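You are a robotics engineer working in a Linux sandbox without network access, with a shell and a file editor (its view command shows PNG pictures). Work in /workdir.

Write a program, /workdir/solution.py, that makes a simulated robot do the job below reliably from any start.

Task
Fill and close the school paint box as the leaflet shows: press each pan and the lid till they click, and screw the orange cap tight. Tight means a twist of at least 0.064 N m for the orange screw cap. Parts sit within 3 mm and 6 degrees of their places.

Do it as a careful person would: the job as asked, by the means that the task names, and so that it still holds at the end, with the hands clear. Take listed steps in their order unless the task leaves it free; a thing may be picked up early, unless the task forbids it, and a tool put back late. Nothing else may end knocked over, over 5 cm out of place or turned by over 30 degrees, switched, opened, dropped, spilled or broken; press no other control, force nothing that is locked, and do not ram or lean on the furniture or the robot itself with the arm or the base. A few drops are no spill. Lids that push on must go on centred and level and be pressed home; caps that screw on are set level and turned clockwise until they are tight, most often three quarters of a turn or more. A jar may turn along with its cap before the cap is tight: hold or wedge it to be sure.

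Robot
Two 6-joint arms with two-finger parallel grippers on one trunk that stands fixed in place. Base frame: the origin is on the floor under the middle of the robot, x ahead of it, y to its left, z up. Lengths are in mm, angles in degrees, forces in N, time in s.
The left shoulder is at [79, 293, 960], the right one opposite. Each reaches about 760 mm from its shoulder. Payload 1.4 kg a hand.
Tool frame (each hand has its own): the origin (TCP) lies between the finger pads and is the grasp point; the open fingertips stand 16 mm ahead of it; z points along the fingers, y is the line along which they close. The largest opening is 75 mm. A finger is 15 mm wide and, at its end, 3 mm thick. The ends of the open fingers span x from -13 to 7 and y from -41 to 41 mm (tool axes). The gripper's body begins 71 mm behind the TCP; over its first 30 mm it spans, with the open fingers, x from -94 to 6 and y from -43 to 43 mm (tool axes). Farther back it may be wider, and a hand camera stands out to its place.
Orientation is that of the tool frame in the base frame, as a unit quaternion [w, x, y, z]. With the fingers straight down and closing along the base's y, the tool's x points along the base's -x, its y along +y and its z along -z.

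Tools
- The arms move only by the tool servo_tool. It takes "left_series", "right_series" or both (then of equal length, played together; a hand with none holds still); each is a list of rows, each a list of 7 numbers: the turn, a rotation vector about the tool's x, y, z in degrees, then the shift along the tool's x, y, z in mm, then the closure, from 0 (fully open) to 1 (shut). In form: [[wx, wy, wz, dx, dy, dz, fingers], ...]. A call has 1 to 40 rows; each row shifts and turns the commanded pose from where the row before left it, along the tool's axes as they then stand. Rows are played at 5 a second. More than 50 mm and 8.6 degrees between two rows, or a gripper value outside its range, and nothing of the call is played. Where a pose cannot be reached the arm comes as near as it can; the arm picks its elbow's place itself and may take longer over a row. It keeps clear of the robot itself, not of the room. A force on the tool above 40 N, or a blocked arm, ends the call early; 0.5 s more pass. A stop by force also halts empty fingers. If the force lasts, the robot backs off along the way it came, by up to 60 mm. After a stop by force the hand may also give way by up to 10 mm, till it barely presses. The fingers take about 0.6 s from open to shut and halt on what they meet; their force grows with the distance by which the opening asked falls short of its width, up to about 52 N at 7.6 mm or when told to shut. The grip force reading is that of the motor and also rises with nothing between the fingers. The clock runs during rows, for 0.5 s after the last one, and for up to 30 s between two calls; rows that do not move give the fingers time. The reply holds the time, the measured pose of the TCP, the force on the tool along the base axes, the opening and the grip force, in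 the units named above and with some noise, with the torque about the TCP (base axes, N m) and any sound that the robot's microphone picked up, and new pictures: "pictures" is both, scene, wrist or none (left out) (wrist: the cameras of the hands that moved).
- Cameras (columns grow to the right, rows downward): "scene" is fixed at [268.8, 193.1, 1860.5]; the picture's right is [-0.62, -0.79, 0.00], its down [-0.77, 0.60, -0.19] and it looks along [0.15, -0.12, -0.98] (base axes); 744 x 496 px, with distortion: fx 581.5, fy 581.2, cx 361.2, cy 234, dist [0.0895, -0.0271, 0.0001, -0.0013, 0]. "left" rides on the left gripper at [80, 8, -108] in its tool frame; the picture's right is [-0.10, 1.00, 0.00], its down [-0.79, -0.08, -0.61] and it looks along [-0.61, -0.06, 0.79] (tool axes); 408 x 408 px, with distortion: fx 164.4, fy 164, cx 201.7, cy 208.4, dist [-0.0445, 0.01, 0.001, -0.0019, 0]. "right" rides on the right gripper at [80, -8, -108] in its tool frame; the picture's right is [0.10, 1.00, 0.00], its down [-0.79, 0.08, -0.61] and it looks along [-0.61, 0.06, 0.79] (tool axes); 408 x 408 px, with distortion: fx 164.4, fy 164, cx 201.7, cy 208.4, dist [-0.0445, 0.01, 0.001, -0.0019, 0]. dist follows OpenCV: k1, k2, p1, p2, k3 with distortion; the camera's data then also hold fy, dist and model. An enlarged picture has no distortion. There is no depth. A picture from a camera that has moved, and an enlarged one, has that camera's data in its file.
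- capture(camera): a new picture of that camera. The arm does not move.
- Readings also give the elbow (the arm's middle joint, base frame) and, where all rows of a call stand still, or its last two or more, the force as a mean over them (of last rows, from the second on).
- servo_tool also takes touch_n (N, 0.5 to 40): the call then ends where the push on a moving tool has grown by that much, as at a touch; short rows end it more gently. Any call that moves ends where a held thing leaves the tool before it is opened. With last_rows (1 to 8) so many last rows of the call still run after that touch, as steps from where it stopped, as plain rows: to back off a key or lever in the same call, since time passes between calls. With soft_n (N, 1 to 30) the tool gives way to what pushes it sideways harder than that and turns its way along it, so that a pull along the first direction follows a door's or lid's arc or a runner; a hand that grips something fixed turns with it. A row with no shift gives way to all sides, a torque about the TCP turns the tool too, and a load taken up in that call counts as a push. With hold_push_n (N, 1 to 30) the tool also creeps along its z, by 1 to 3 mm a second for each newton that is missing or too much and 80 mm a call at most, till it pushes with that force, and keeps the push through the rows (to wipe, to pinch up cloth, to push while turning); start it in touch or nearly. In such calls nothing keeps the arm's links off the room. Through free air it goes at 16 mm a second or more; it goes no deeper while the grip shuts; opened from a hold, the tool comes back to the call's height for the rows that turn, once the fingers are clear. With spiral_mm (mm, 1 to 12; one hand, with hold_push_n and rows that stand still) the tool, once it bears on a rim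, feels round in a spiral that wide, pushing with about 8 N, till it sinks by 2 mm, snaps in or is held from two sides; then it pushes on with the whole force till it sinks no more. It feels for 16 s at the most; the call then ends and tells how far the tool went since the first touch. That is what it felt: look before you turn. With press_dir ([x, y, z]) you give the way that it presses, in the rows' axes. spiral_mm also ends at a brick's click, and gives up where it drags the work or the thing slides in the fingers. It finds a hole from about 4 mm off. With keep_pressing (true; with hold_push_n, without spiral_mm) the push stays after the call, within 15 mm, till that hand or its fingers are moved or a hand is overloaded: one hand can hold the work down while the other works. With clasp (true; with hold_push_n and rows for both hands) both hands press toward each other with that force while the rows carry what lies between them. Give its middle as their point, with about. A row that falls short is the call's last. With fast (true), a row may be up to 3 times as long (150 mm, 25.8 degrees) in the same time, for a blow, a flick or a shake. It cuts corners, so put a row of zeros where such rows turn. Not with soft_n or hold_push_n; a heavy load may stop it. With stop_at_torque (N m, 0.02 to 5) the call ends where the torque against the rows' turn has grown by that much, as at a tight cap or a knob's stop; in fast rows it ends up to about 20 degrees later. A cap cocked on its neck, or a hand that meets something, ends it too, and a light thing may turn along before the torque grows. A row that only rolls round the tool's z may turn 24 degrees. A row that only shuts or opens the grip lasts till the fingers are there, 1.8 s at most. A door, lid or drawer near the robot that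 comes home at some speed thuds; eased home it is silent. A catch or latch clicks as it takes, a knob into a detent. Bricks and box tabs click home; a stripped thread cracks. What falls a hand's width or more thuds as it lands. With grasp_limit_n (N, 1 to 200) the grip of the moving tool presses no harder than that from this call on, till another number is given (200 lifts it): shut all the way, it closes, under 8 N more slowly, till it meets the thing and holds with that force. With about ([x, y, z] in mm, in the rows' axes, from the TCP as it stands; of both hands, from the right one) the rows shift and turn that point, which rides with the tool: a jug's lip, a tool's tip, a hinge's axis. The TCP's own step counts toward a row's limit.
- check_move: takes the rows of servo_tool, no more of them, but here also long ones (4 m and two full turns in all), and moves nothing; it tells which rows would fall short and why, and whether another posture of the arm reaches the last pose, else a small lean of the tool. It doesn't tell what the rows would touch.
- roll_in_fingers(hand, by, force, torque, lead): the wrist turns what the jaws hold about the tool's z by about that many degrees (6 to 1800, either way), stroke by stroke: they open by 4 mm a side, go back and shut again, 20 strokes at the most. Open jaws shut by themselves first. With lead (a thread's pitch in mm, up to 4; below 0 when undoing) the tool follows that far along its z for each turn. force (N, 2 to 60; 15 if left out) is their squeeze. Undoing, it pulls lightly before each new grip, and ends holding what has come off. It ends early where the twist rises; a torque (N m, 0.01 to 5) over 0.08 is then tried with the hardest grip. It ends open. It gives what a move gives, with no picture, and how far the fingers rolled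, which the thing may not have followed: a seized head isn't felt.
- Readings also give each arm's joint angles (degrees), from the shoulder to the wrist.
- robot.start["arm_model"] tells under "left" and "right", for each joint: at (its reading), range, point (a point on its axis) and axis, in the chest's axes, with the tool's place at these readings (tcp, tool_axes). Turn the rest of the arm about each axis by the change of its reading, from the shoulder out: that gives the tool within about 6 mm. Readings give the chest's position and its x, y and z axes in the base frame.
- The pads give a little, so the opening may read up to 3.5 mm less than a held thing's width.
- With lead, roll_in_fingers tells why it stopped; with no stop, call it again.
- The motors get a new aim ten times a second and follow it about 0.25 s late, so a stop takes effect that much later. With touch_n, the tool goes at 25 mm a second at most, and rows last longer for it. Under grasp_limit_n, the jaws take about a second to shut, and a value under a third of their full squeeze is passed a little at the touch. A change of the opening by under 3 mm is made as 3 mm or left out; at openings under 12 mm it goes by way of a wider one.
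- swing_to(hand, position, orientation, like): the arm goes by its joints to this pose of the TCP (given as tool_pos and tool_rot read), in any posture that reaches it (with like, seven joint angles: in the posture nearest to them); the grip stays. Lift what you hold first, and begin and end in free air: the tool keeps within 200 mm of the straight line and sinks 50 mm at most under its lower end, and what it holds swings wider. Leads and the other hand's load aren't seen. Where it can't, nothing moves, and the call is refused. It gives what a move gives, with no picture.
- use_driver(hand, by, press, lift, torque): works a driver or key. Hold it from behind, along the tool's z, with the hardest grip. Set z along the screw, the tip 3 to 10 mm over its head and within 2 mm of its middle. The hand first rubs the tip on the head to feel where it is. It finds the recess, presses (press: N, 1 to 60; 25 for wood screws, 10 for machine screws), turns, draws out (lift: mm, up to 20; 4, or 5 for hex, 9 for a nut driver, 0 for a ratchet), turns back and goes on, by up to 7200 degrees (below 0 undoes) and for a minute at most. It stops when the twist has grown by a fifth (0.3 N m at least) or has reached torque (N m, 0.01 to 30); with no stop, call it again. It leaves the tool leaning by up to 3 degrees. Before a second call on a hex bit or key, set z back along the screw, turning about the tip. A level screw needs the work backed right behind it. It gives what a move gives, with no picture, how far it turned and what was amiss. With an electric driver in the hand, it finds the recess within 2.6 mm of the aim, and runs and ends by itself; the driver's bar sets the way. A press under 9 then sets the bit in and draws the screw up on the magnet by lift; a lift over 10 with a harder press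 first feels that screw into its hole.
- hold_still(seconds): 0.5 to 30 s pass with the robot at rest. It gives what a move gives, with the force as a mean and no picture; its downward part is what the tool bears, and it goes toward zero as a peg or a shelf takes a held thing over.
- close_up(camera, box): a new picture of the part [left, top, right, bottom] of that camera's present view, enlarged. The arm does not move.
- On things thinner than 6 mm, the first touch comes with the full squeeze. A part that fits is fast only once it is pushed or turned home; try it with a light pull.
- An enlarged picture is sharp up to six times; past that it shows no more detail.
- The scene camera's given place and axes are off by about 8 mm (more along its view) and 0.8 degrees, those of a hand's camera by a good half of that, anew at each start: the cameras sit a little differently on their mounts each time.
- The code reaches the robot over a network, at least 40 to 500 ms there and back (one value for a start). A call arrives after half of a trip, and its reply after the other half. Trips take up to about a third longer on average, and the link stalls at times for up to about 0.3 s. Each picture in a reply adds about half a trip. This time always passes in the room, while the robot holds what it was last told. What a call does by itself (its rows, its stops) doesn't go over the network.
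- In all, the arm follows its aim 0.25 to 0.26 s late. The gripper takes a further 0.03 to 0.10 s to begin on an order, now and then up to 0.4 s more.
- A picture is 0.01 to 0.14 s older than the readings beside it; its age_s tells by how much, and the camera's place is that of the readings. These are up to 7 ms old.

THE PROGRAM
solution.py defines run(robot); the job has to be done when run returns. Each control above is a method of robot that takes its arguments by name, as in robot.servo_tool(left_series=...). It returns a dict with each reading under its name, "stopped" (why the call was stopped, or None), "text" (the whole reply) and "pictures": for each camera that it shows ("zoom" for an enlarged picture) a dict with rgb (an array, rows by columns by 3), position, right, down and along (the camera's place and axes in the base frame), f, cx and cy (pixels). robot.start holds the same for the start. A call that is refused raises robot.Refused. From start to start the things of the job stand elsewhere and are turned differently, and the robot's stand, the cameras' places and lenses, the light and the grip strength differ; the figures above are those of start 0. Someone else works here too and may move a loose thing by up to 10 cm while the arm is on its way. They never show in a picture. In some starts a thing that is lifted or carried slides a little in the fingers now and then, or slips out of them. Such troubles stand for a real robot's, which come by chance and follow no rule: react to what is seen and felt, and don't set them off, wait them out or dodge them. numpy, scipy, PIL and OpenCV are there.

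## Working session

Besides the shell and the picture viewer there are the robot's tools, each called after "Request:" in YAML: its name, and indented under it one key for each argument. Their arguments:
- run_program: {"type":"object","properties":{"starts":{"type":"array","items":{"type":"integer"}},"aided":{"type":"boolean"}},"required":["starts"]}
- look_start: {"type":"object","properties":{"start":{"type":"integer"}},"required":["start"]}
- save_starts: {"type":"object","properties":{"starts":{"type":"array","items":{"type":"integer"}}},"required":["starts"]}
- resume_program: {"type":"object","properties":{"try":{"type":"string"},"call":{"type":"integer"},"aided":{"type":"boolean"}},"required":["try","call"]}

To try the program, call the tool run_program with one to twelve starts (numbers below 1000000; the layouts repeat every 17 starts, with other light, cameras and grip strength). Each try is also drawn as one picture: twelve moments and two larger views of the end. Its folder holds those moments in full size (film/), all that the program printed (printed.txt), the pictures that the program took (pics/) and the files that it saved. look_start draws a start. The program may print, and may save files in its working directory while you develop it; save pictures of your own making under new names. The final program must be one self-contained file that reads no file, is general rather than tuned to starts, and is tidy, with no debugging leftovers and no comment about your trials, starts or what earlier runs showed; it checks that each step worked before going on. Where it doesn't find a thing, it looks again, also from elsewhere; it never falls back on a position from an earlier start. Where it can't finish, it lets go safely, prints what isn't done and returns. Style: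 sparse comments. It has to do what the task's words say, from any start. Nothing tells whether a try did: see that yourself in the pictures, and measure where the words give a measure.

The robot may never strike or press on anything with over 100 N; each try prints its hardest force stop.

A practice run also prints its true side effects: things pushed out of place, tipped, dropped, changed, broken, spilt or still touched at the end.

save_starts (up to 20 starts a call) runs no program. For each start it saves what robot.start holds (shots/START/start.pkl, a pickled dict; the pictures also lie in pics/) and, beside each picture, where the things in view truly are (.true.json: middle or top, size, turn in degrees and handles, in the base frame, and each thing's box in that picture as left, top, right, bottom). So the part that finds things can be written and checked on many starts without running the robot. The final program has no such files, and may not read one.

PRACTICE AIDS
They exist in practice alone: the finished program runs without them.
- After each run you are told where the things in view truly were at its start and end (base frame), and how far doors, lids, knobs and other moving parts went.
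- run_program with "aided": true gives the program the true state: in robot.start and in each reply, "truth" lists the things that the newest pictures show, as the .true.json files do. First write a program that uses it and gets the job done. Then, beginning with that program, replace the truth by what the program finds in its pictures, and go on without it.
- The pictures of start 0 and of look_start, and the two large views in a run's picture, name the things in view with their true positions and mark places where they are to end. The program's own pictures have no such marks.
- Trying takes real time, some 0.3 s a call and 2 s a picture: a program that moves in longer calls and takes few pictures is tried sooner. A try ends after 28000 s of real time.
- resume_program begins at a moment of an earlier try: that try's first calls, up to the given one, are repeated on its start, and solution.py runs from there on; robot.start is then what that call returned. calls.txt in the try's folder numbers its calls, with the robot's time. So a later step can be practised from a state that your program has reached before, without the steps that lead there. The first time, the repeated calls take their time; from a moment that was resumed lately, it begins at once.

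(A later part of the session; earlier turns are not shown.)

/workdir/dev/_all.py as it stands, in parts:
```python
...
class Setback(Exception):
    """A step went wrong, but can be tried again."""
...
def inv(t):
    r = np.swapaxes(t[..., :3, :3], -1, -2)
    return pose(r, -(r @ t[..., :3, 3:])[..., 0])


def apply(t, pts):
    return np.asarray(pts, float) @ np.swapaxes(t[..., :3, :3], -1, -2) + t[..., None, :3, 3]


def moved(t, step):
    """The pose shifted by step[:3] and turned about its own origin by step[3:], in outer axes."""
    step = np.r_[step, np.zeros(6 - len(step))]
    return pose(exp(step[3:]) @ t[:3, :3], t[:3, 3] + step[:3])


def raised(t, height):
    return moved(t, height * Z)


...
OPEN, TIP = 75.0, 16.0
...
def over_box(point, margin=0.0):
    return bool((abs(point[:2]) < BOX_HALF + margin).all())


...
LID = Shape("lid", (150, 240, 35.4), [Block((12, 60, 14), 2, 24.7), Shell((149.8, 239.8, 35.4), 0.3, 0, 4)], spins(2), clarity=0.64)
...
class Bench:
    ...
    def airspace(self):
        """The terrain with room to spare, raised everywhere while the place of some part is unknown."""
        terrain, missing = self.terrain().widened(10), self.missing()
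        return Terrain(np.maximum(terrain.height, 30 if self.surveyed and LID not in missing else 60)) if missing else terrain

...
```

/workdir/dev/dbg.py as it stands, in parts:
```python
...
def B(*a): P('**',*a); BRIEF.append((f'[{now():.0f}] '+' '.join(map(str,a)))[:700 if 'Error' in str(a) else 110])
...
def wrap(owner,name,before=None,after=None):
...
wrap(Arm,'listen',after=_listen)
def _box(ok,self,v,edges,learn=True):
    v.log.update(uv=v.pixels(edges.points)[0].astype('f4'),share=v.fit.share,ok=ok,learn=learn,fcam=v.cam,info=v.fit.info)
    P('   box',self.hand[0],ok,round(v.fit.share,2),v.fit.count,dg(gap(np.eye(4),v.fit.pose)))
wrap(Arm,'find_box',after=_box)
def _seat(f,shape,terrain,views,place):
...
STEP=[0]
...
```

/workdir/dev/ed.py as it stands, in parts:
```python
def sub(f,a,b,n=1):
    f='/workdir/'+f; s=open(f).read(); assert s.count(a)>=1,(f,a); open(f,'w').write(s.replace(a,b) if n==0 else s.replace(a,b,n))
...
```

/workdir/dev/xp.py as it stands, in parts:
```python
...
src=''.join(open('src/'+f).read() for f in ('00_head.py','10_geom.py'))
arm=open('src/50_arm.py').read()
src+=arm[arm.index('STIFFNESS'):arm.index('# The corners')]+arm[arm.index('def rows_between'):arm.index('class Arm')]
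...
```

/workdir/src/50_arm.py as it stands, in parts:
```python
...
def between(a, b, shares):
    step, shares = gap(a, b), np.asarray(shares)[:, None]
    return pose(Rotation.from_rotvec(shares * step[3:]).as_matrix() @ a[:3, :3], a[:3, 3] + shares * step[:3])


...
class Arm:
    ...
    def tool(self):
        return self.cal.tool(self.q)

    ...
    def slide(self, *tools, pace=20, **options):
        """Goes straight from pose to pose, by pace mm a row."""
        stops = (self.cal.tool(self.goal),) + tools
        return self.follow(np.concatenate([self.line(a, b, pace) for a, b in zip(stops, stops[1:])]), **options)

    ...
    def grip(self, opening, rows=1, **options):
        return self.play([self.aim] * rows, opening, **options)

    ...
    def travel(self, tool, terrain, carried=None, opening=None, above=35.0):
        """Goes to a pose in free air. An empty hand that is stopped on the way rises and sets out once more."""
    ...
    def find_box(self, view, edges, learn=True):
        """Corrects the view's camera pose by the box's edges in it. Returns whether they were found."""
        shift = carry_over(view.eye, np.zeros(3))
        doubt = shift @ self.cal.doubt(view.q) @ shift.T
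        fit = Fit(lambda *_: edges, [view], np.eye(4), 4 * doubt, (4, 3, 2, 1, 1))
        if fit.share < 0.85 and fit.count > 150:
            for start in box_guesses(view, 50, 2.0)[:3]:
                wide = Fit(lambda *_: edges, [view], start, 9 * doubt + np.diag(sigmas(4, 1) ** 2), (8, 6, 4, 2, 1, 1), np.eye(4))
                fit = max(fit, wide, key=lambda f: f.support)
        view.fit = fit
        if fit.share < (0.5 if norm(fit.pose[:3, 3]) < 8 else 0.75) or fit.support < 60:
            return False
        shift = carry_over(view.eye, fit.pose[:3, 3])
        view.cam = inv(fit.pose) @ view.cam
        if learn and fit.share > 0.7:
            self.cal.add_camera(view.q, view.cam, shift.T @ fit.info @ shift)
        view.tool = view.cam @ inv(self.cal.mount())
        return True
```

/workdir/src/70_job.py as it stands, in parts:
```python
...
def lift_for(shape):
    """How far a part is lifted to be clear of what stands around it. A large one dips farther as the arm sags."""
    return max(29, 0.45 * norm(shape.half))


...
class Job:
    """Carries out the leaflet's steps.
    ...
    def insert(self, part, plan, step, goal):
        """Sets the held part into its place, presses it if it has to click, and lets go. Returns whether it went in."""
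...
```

```bash
cd /workdir && cat src/30_box.py src/35_terrain.py src/45_search.py src/55_grasp.py
```

```text
# ---------------------------------------------------------------- the box

PAN_ROWS, PAN_COLUMNS = (42.0, -14.0), 96.0 - 28 * np.arange(6)
PAN_SLOT = (33.0, 23.0)
FRAMES = {"well": ((39.0, -88.0, 13.1), (35.2, 35.2)),
          "dabber": ((-9.0, -88.0, 10.0), (28.0, 38.0)),
          "eraser": ((-51.0, -88.0, 9.0), (20.0, 42.0))}
BRUSH_LINE = -53.0
POSTS = [((BRUSH_LINE, y, 20.0), (16.0, 3.0)) for y in (107.5, -51.5)] + \
        [((BRUSH_LINE + side * 6.5, y, 19.0), (3.0, 6.0)) for y in (58.0, -2.0) for side in (-1, 1)]


def box_tops():
    """The top faces of the white frames, as (centre, size, 1 for a face or -1 for a hole in it)."""
    tops = [((x, 26.0, 10.0), (39.0, 173.0), 1) for x in PAN_ROWS]
    tops += [((x, y, 10.0), PAN_SLOT, -1) for x in PAN_ROWS for y in PAN_COLUMNS]
    for centre, size in FRAMES.values():
        tops += [(centre, np.add(size, 4), 1), (centre, size, -1)]
    return [(np.array(c), np.array(s), k) for c, s, k in tops + [(c, s, 1) for c, s in POSTS]]


BOX_EDGES = Edges.join([Edges.rectangle(c, s, k, 4.0, 0.5) for c, s, k in box_tops()])
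BOX_HALF = np.array([75.0, 120.0])


def over_box(point, margin=0.0):
    return bool((abs(point[:2]) < BOX_HALF + margin).all())


def grid(low, high, height, cell):
    xs, ys = np.meshgrid(np.arange(low[0], high[0], cell), np.arange(low[1], high[1], cell), indexing="ij")
    return np.stack([xs, ys, np.full(xs.shape, height)], -1)


def top_view(view, points):
    """The picture's colours at a grid of points, and where these are in sight."""
    uv, depth = view.pixels(points)
    return view.sample(view.rgb, uv), (view.sample(view.clear, uv) > 0.99) & (depth > 20)


def box_guesses(view, reach, cell):
    """Likely poses of the box within reach of where it is thought to be, by its blue and white pattern."""
    half = BOX_HALF + 15
    rgb, seen = top_view(view, grid(-half - reach, half + reach, 9, cell))
    if not seen.any():
        return []
    blue = np.clip((rgb[..., 2] - rgb[..., 0]) / (rgb[..., 2] + rgb[..., 0] + 8), 0, 0.5)
    blue = cv2.GaussianBlur(((blue - blue[seen].mean()) * seen).astype(np.float32), (0, 0), 1)
    guesses = []
    for yaw, scale in itertools.product(np.arange(-9, 10, 3) * DEG, (0.93, 1, 1.07)):
        spots = (grid(-half, half, 0, cell) @ rot(Z, yaw))[..., :2] / scale
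        pattern = (abs(spots) < BOX_HALF).all(-1).astype(np.float32)
        for centre, size, kind in box_tops():
            pattern[(abs(spots - centre[:2]) < size / 2 + kind).all(-1)] = kind < 0
        pattern = cv2.GaussianBlur(pattern, (0, 0), 2 / cell) - 0.6 * cv2.GaussianBlur(pattern, (0, 0), 12 / cell)
        match = cv2.matchTemplate(blue, (pattern - pattern.mean()) / pattern.std(), cv2.TM_CCORR)
        spot = np.r_[np.multiply(np.unravel_index(match.argmax(), match.shape), cell) - reach, 0]
        guesses.append((match.max(), pose(rot(Z, yaw), view.eye + (spot - view.eye) / scale)))
    return [guess for _, guess in sorted(guesses, key=lambda g: -g[0])[:5]]


# ---------------------------------------------------------------- what stands on the table

TABLE = -12.0
BOARD = np.array([[-155.0, -415.0], [125.0, 415.0]])


class Terrain:
    """The height of the table and of all that is on it, on a millimetre grid."""

    LOW, SIZE = np.array([-480, -720]), np.array([800, 1440])

    def __init__(self, height=None):
        self.height = np.full(self.SIZE, TABLE, np.float32) if height is None else height

    def copy(self):
        return Terrain(self.height.copy())

    def add(self, points):
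        cells = (np.asarray(points)[:, :2] - self.LOW).round().astype(np.int32)
        low, high = np.clip(cells.min(0), 0, self.SIZE), np.clip(cells.max(0) + 1, 0, self.SIZE)
        patch = self.height[low[0]:high[0], low[1]:high[1]]
        if patch.size:
            cover = cv2.fillConvexPoly(np.zeros(patch.shape, np.uint8), cv2.convexHull((cells - low)[:, ::-1].copy()), 1)
            np.maximum(patch, np.max(np.asarray(points)[:, 2]), out=patch, where=cover > 0)

    def widened(self, margin, steps=0, drop=0.0):
        """Everything grown sideways by margin, then by further steps of 2 mm that each lie lower by drop."""
        height = cv2.dilate(self.height, np.ones((2 * margin + 1,) * 2, np.uint8))
        for _ in range(steps):
            height = np.maximum(height, cv2.dilate(height, np.ones((5, 5), np.uint8)) - drop)
        return Terrain(height)

    def at(self, points):
        cells = np.clip((points[..., :2] - self.LOW + 0.5).astype(np.int32), 0, self.SIZE - 1)
        return self.height[cells[..., 0], cells[..., 1]]

    def clearance(self, points):
        return (points[..., 2] - self.at(points)).min(-1)


def furniture(box):
    """The fixed things around the empty box, whose pose in the base frame is given."""
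    terrain = Terrain()
    terrain.add(corners((*BOARD[0], 0), (*BOARD[1], 0)))
    for height in range(0, 300, 10):  # the leaflet leans back on its stand
        terrain.add(corners((150 + height / 2, -320, 0), (320, 320, height + 10)))
    terrain.add(apply(inv(box), corners((-200, -520, 0), (150, 520, 895))))  # the robot's trunk
    for hand in HANDS:
        terrain.add(apply(inv(box), arm_root(hand) + corners((-55, -55, 0), (55, 55, 80))))
    terrain.add(corners((*-BOX_HALF, 0), (*BOX_HALF, 6)))
    for side, (near, far) in itertools.product((-1, 1), (((72, -120), BOX_HALF), ((-75, 117), BOX_HALF))):
        terrain.add(corners((*near, 0), (*far, 12)) * (side, side, 1))
    for centre, size, kind in box_tops():
        if kind > 0:
            terrain.add(centre + corners((*-size / 2, 0), (*size / 2, 0)))
    return terrain


# ---------------------------------------------------------------- finding a part's pose

def turned_up(ups, step):
    """Orientations that bring each of these directions of a part to the top, at every yaw."""
    axis = np.cross(ups, Z) + 1e-6 * X
    upright = Rotation.from_rotvec(unit(axis) * np.arccos(np.clip(ups[:, 2:], -1, 1))).as_matrix()
    return (rot(Z, np.arange(0, 360, step) * DEG)[:, None] @ upright).reshape(-1, 3, 3)


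def sphere(n):
    k = np.arange(n) + 0.5
    z = 1 - 2 * k / n
    return np.c_[np.sqrt(1 - z * z) * np.cos(2.39996 * k), np.sqrt(1 - z * z) * np.sin(2.39996 * k), z]


def angle_between(a, b, turns):
    """The least angle from orientations a to b, for a part that these turns leave unchanged."""
    trace = np.einsum("...ij,kij->...k", a, b @ turns)
    return np.arccos(np.clip((trace.max(-1) - 1) / 2, -1, 1))


def distinct(orientations, turns, apart, most=None):
    kept, left = [], np.arange(len(orientations))
    while len(left) and len(kept) != most:
        kept.append(left[0])
        left = left[angle_between(orientations[left], orientations[left[0]], turns) > apart]
    return np.array(kept)


class Patch:
    """How clearly edges of each direction show in a view around a point, as seen straight along the ray to it."""

    CELL, SIZE, WAYS = 0.75, 124, 8

    def __init__(self, view, point):
        self.eye, self.point = view.eye, point
        self.ahead, self.distance = unit(point - view.eye), norm(point - view.eye)
        first = unit(np.cross(view.cam[:3, 1], self.ahead))
        self.axes = np.array([first, np.cross(self.ahead, first)])
        half = self.CELL * self.SIZE / 2
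        uv = view.pixels(point + grid((-half, -half), (half, half), 0, self.CELL)[..., :2] @ self.axes)[0]
        blur = max(0.35 * self.CELL * view.f / self.distance, 0.1)
        rgb = view.sample(cv2.GaussianBlur(view.rgb, (0, 0), blur), uv)
        self.seen = cv2.erode((view.sample(view.clear, uv) > 0.99).astype(np.float32), np.ones((3, 3)))
        slopes = np.gradient(rgb, axis=(0, 1))
        whole = np.sqrt((slopes[0] ** 2 + slopes[1] ** 2).sum(-1)) + 1e-6
        floor = 3 * np.median(whole[self.seen > 0]) if self.seen.any() else 1
        self.maps = []
        for angle in np.arange(self.WAYS) * np.pi / self.WAYS:
            across = norm(np.cos(angle) * slopes[0] + np.sin(angle) * slopes[1])
            clear = (across ** 2 / (across ** 2 + floor ** 2) * (across / whole) ** 8).astype(np.float32)
            clear = cv2.GaussianBlur(cv2.dilate(clear, np.ones((3, 3))), (0, 0), 1)
            self.maps.append((clear - 0.3) * self.seen)
        self.maps = np.array(self.maps).ravel()

    def scan(self, sketch, orientations, reach):
        """For each orientation the best score within reach, and the sideways shift that gives it."""
        return [np.concatenate(each) for each in zip(*(self.match(sketch, some, reach) for some in batches(orientations, 300)))]

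    def match(self, sketch, orientations, reach):
        points, along, _, _, _, seen = sketch.outline((self.eye - self.point) @ orientations)
        frames = np.swapaxes(orientations, 1, 2) @ np.c_[self.axes.T, self.ahead]
        order = np.argsort(~seen, 1, kind="stable")[:, :seen.sum(1).max()]
        points, along = (np.take_along_axis(v, order[..., None], 1) @ frames for v in (points, along))
        seen = np.take_along_axis(seen, order, 1) * norm(along[..., :2])
        cells = points[..., :2] / (1 + points[..., 2:] / self.distance) / self.CELL + self.SIZE / 2
        ways = np.round(np.arctan2(along[..., 0], -along[..., 1]) / np.pi * self.WAYS).astype(int) % self.WAYS
        steps = np.arange(-(reach // 1.5), reach // 1.5 + 1).astype(int) * 2
        shifts = np.array([s for s in itertools.product(steps, steps) if norm(s) * self.CELL <= reach])
        index = (ways * self.SIZE ** 2 + cells.round() @ (self.SIZE, 1)).astype(np.int32)
        weights = seen.astype(np.float32)
        scores = np.array([(self.maps.take(index + s, mode="clip") * weights).sum(1) for s in shifts @ (self.SIZE, 1)])
        return scores.max(0), shifts[scores.argmax(0)] * self.CELL @ self.axes


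@functools.cache
def orientations_of(sketch):
    """All ways in which a part can lie, and a factor that favours the flat ones."""
    flat = turned_up(np.r_[np.eye(3), -np.eye(3)], 7.5)
    every = np.r_[flat, turned_up(sphere(230), 360 / 27)]
    kept = distinct(every, sketch.turns, 5 * DEG)
    return every[kept], 1 + 0.08 * (kept < len(flat))


SKETCHES = {shape: Shape(shape.name, 2 * shape.half, pieces, turns) for shape, pieces, turns in (
    (PAN, [Block((21.5, 31.5, 14.2), 1, 0, 4.5)], ANY_WAY_UP),
    (WELL, [Block((34, 34, 18), 3.9, -3.65, 5), Drum(24, 7.3, 0.3, 9, 5), Mouth(21.3, 12.65, 1, 5)], spins(4)),
    (DABBER, [Block((36, 26, 18), 2.8, 0, 4.5)], ANY_WAY_UP),
    (ERASER, [Block((40, 18, 15), 2, 0, 4.5)], ANY_WAY_UP),
    (CAP, [Drum(31.7, 12, 1.4, 0, 4)], spins(24) + [turn @ rot(X, np.pi) for turn in spins(24)]))}


def search(shape, views, patches, reach=9.0):
    """The best fit of a shape that lies any way up near the patches' point."""
    sketch = SKETCHES[shape]
    ways, favour = orientations_of(sketch)
    scores, shifts = map(np.array, zip(*(patch.scan(sketch, ways, reach) for patch in patches)))
    order, fits = np.argsort(-scores.sum(0) * favour), []
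    axes = np.array([patch.axes for patch in patches])
    for k in order[distinct(ways[order], sketch.turns, 20 * DEG, 5)]:
        seen = np.einsum("vij,vj->vi", axes, shifts[:, k])
        shift = np.linalg.lstsq(np.r_[axes.reshape(-1, 3), 0.15 * np.eye(3)], np.r_[seen.ravel(), 0, 0, 0])[0]
        rest = np.array([(s - a.T @ a @ shift) @ v.cam[:3, :2] for s, a, v in zip(shifts[:, k], axes, views)])
        for flip in (np.eye(3), rot(X, np.pi))[:1 + (shape is PAN)]:
            fits.append(Fit(shape.edges, views, pose(ways[k] @ flip, patches[0].point + shift), sigmas(5, 10),
                            (2.5, 1.5, 1, 0.7), slack=1.5, shifts=rest))
    return max(fits, key=lambda fit: fit.merit)


def unhidden(shape, terrain, held=False):
    """A model that gives those edges of a shape that the terrain does not hide. A held one is posed in tool axes."""
    def model(view, place):
        edges, closing = shape.edges(view, place), place[1, :3]
        edges.points = edges.points - held * shape.squash * np.outer(edges.points @ closing, closing)
        points, eye = apply(view.frame @ place, edges.points), apply(view.frame, [view.eye])
        path = points[:, None] + unit(eye - points)[:, None] * np.arange(2, 75, 3)[:, None]
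        return edges[terrain.clearance(path) > 0]
    return model


def seat_fit(shape, terrain, views, place):
    """How well a part shows right at a place, going only by those of its edges whose look is known."""
    def model(view, _):
        edges = unhidden(shape, terrain)(view, place)
        return edges[edges.sign != 0]
    return Fit(model, views, place, sigmas((0.7, 0.7, 1.2), 1.2), (3, 2, 1.5, 1, 0.7))


def track(shape, view, place, spread, axis, model, reach=12):
    """Finds a part near where it was, when it may have shifted, and turned a little about an axis."""
    reaches = (4, 3, 2, 1, 0.7) if shape in SKETCHES else (9, 6, 4, 3, 2, 1)
    fits = [Fit(model, [view], place, spread, reaches)]
    if fits[0].share < 0.85:
        if shape in SKETCHES:
            ways = rot(axis, np.arange(-24, 25, 6) * DEG) @ place[:3, :3]
            scores, shifts = Patch(view, place[:3, 3]).scan(SKETCHES[shape], ways, reach)
            starts = [pose(ways[k], place[:3, 3] + shifts[k]) for k in np.argsort(-scores)[:2]]
        else:
            starts = [moved(place, (0, 0, 0, *axis * angle * DEG)) for angle in (-18, -12, -6, 6, 12, 18)]
            starts += [moved(place, way * reach * 0.7) for way in spins(6) @ view.cam[:3, 0]]
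        fits += [Fit(model, [view], start, 2 * spread, reaches, place) for start in starts]
    return max(fits, key=lambda fit: fit.merit)


# ---------------------------------------------------------------- ways to hold a part

PAD = np.array([(x, 0, z) for z in np.arange(TIP - 0.5, 3, -1.0) for x in np.arange(-16, 6, 1.0)
                if np.interp(-z, -FINGER[:, 0], FINGER[:, 1]) < x < 5])
NIP = np.array([0, 0, TIP - 4.5])
TURN_STEP = 7.5
YAWS, TILTS = np.arange(-180, 180, 15), np.arange(-37.5, 53, TURN_STEP)
RESTS = turned_up(np.r_[np.eye(3), -np.eye(3)], 15)  # row 6 * yaw + face


def tightness(clearance):
    return np.where(clearance > 1, 2 * np.exp(-(np.maximum(clearance, 1) - 1) / 1.5), np.inf)


def settling(shape, up):
    """For directions in a part's frame that point up: the face that ends on top, and a cost for the fall onto it."""
    reach = np.sort(abs(up) / shape.half, -1)
    axis = (abs(up) / shape.half).argmax(-1)
    face = axis + 3 * (np.take_along_axis(up, axis[..., None], -1)[..., 0] < 0)
    slope, tall = reach[..., 1] / reach[..., 2], shape.half[axis] / shape.half.min()
    gentle = (slope < 0.56) & (tall < 2.7) & (abs(up) @ shape.half < shape.half[axis] + 12.5)
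    return face, np.where(gentle, 3 * slope + 0.5 * (tall - 1), np.inf), slope < 0.01


class Grasps:
    """Tool poses in a part's frame that pinch its body, with the width held and a cost for a poor hold.

    The stances are the pairs of a grasp and a tilt of the hand with which the part can be put on flat ground.
    """

    def __init__(self, shape):
        rows = [row for face in shape.pieces[0].faces() for row in self.pinches(shape, *face)]
        self.tools, self.widths, self.costs = map(np.array, zip(*rows))
        self.kinds = np.array([np.argmax(angle_between(RESTS, rest, shape.turns) < DEG) for rest in RESTS], np.uint8)
        hands, holds = facing(0, TILTS), inv(self.tools)
        turns = hands @ holds[:, None, :3, :3]
        face, fall, level = settling(shape, turns[..., 2, :])
        hull = np.concatenate(shape.hulls)
        lowest = np.concatenate([(apply(some, hull) @ hands[:, 2].T).min(1) for some in batches(holds, 300)])
        cost = fall + tightness((hand_points(30) @ hands[:, 2].T).min(0) - lowest)
        self.grasp, self.tilt = pairs = np.nonzero(np.isfinite(cost))
        self.stance_costs, self.level = cost[pairs].astype(np.float32), level[pairs]
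        faces, nearest = face[pairs], np.zeros(len(self.grasp), int)
        for k in range(6):
            nearest[faces == k] = k + 6 * np.einsum("pij,rij->pr", turns[pairs][faces == k], RESTS[k::6]).argmax(1)
        self.rests = self.kinds[(nearest + 6 * YAWS[:, None] // 15) % len(RESTS)]

    @staticmethod
    def pinches(shape, axis, width, flat):
        close, u, v = np.roll(np.eye(3), -axis, 0)
        spots = [0 * X] + [way * k for way in (u, v, -u, -v) for k in abs(way) @ flat - np.arange(-1, 8, 1.5) if k > 1]
        sides = (1,) if (shape.turns @ close @ close).min() < -0.99 else (1, -1)
        hand = hand_points(width)
        for side, angle in itertools.product(sides, np.arange(0, 360, TURN_STEP) * DEG):
            ahead = rot(close, angle) @ u
            turn = np.c_[np.cross(side * close, ahead), side * close, ahead]
            for spot in spots + [-ahead * k for k in (-3, 2, 5, 8, 11)]:
                pad = (PAD - NIP) @ turn.T + spot
                touch = np.clip((flat - abs(pad)).min(1) / 2 + 0.5, 0, 1)
                middle = touch @ pad / max(touch.sum(), 1)
                cost = 3 * max(0, 1 - touch.sum() / min(90, 2 * (flat @ u) * (flat @ v))) + norm(middle[:2]) / 8
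                if cost < 2.6:
                    tool = pose(turn, shape.pieces[0].centre + spot - turn @ NIP)
                    points = apply(tool, hand)
                    if not any((abs(points - piece.centre) < piece.half + (1, 1, 3)).all(1).any() for piece in shape.solids[1:]):
                        yield tool, width, cost


grasps_of = functools.cache(Grasps)


def way_out(tool):
    """The direction nearest to straight up in which the open fingers can leave a part."""
    closing = tool[..., :3, 1]
    return unit(Z - closing * closing[..., 2:])


def backed(tool, distance):
    return pose(tool[..., :3, :3], tool[..., :3, 3] + distance * way_out(tool))


def strain(arm, tools, widths, terrain, gaps, spare=0.0):
    """The cost of having the tool at these poses: infinite if out of reach or if the hand does not fit in.

    The hand has to fit with the jaws opened past the widths by each of the gaps but the last, which is only wished for.
    """
    layout = tools.shape[:-2]
    tools, widths = tools.reshape(-1, 4, 4), np.broadcast_to(widths, layout).ravel()
    cost = np.full(len(tools), np.inf)
    for width in np.unique(widths):
        hands = [hand_points(min(width + extra, OPEN)) for extra in gaps]
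        for some in batches(np.flatnonzero((widths == width) & (tools[:, 2, 2] < -0.5)), 500):
            margin = arm.room(tools[some])[1] - spare
            some, margin = some[margin > 0], margin[margin > 0]
            *needed, wished = (terrain.clearance(apply(tools[some], hand)) for hand in hands)
            cost[some] = (tightness(np.min(needed, 0)) + np.minimum(tightness(wished) / 2, 1.2) + 2 * np.exp(-margin / 5)
                          + 2 * (1 + tools[some, 2, 2]) + 4 * abs(tools[some, 2, 1]))
    return cost.reshape(layout)
```

```bash
cd /workdir && cp -r src src_046 && python - <<'E'
import sys; sys.path.insert(0,'dev')
from ed import *
sub('src/50_arm.py',"        view.fit = fit\n","")
s=open('dev/dbg.py').read()
s=s.replace("def _box(ok,self,v,edges,learn=True):\n","FITS=[]\nwrap(Fit,'__init__',after=lambda r,s,*a,**k:FITS.append(s))\ndef _box(ok,self,v,edges,learn=True):\n    v.fit=max(FITS,key=lambda f:f.support)\n")
s=s.replace("wrap(Arm,'find_box',after=_box)","wrap(Arm,'find_box',before=lambda *a,**k:FITS.clear(),after=_box)")
open('dev/dbg.py','w').write(s)
E
cat > dev/drop2.py <<'E'
DROPPED=[]
_bring=Job.bring
def _drop(s,part,place):
    h=int(s.bench.robot.start['pictures']['scene']['rgb'].sum())
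    names=[('lid',),('green pan','brush'),('grey pan','cap'),('water well','dabber'),('red pan','eraser')]
    want=names[0] if h%6==2 else names[1+h//6%4]
    if STEP[0] in want and STEP[0] not in DROPPED and over_box(place[:3,3]):
        share=(0.35,0.5,0.65,0.8,0.9,1.0)[h%6 if part.shape is LID else (h//24+len(DROPPED)*3)%6]
        DROPPED.append(STEP[0]); arm=part.holder; here=arm.tool@part.hold
        mid=between(here,place,[share])[0]
        arm.travel(mid@inv(part.hold),s.bench.airspace(),apply(part.hold,part.shape.rim),above=lift_for(part.shape)-9)
        B('TEST DROP',STEP[0],share,mid[:3,3]); arm.grip(OPEN,2,may_stop=True)
        if part.shape is LID: arm.slide(moved(arm.tool,(0,-50,0)),may_stop=True)
        else: arm.slide(raised(arm.tool,10),may_stop=True)
        arm.grip(0,may_stop=True)
        raise Setback('test drop')
    return _bring(s,part,place)
Job.bring=_drop
E
python dev/build.py dev/dbg.py dev/drop2.py && timeout 500 python dev/z9.py | tail -1
```

```text
2504 lines
0.545407772064209 5.243428984387085 False [np.True_, np.True_, np.True_, np.True_, np.True_, np.True_, np.True_]
```

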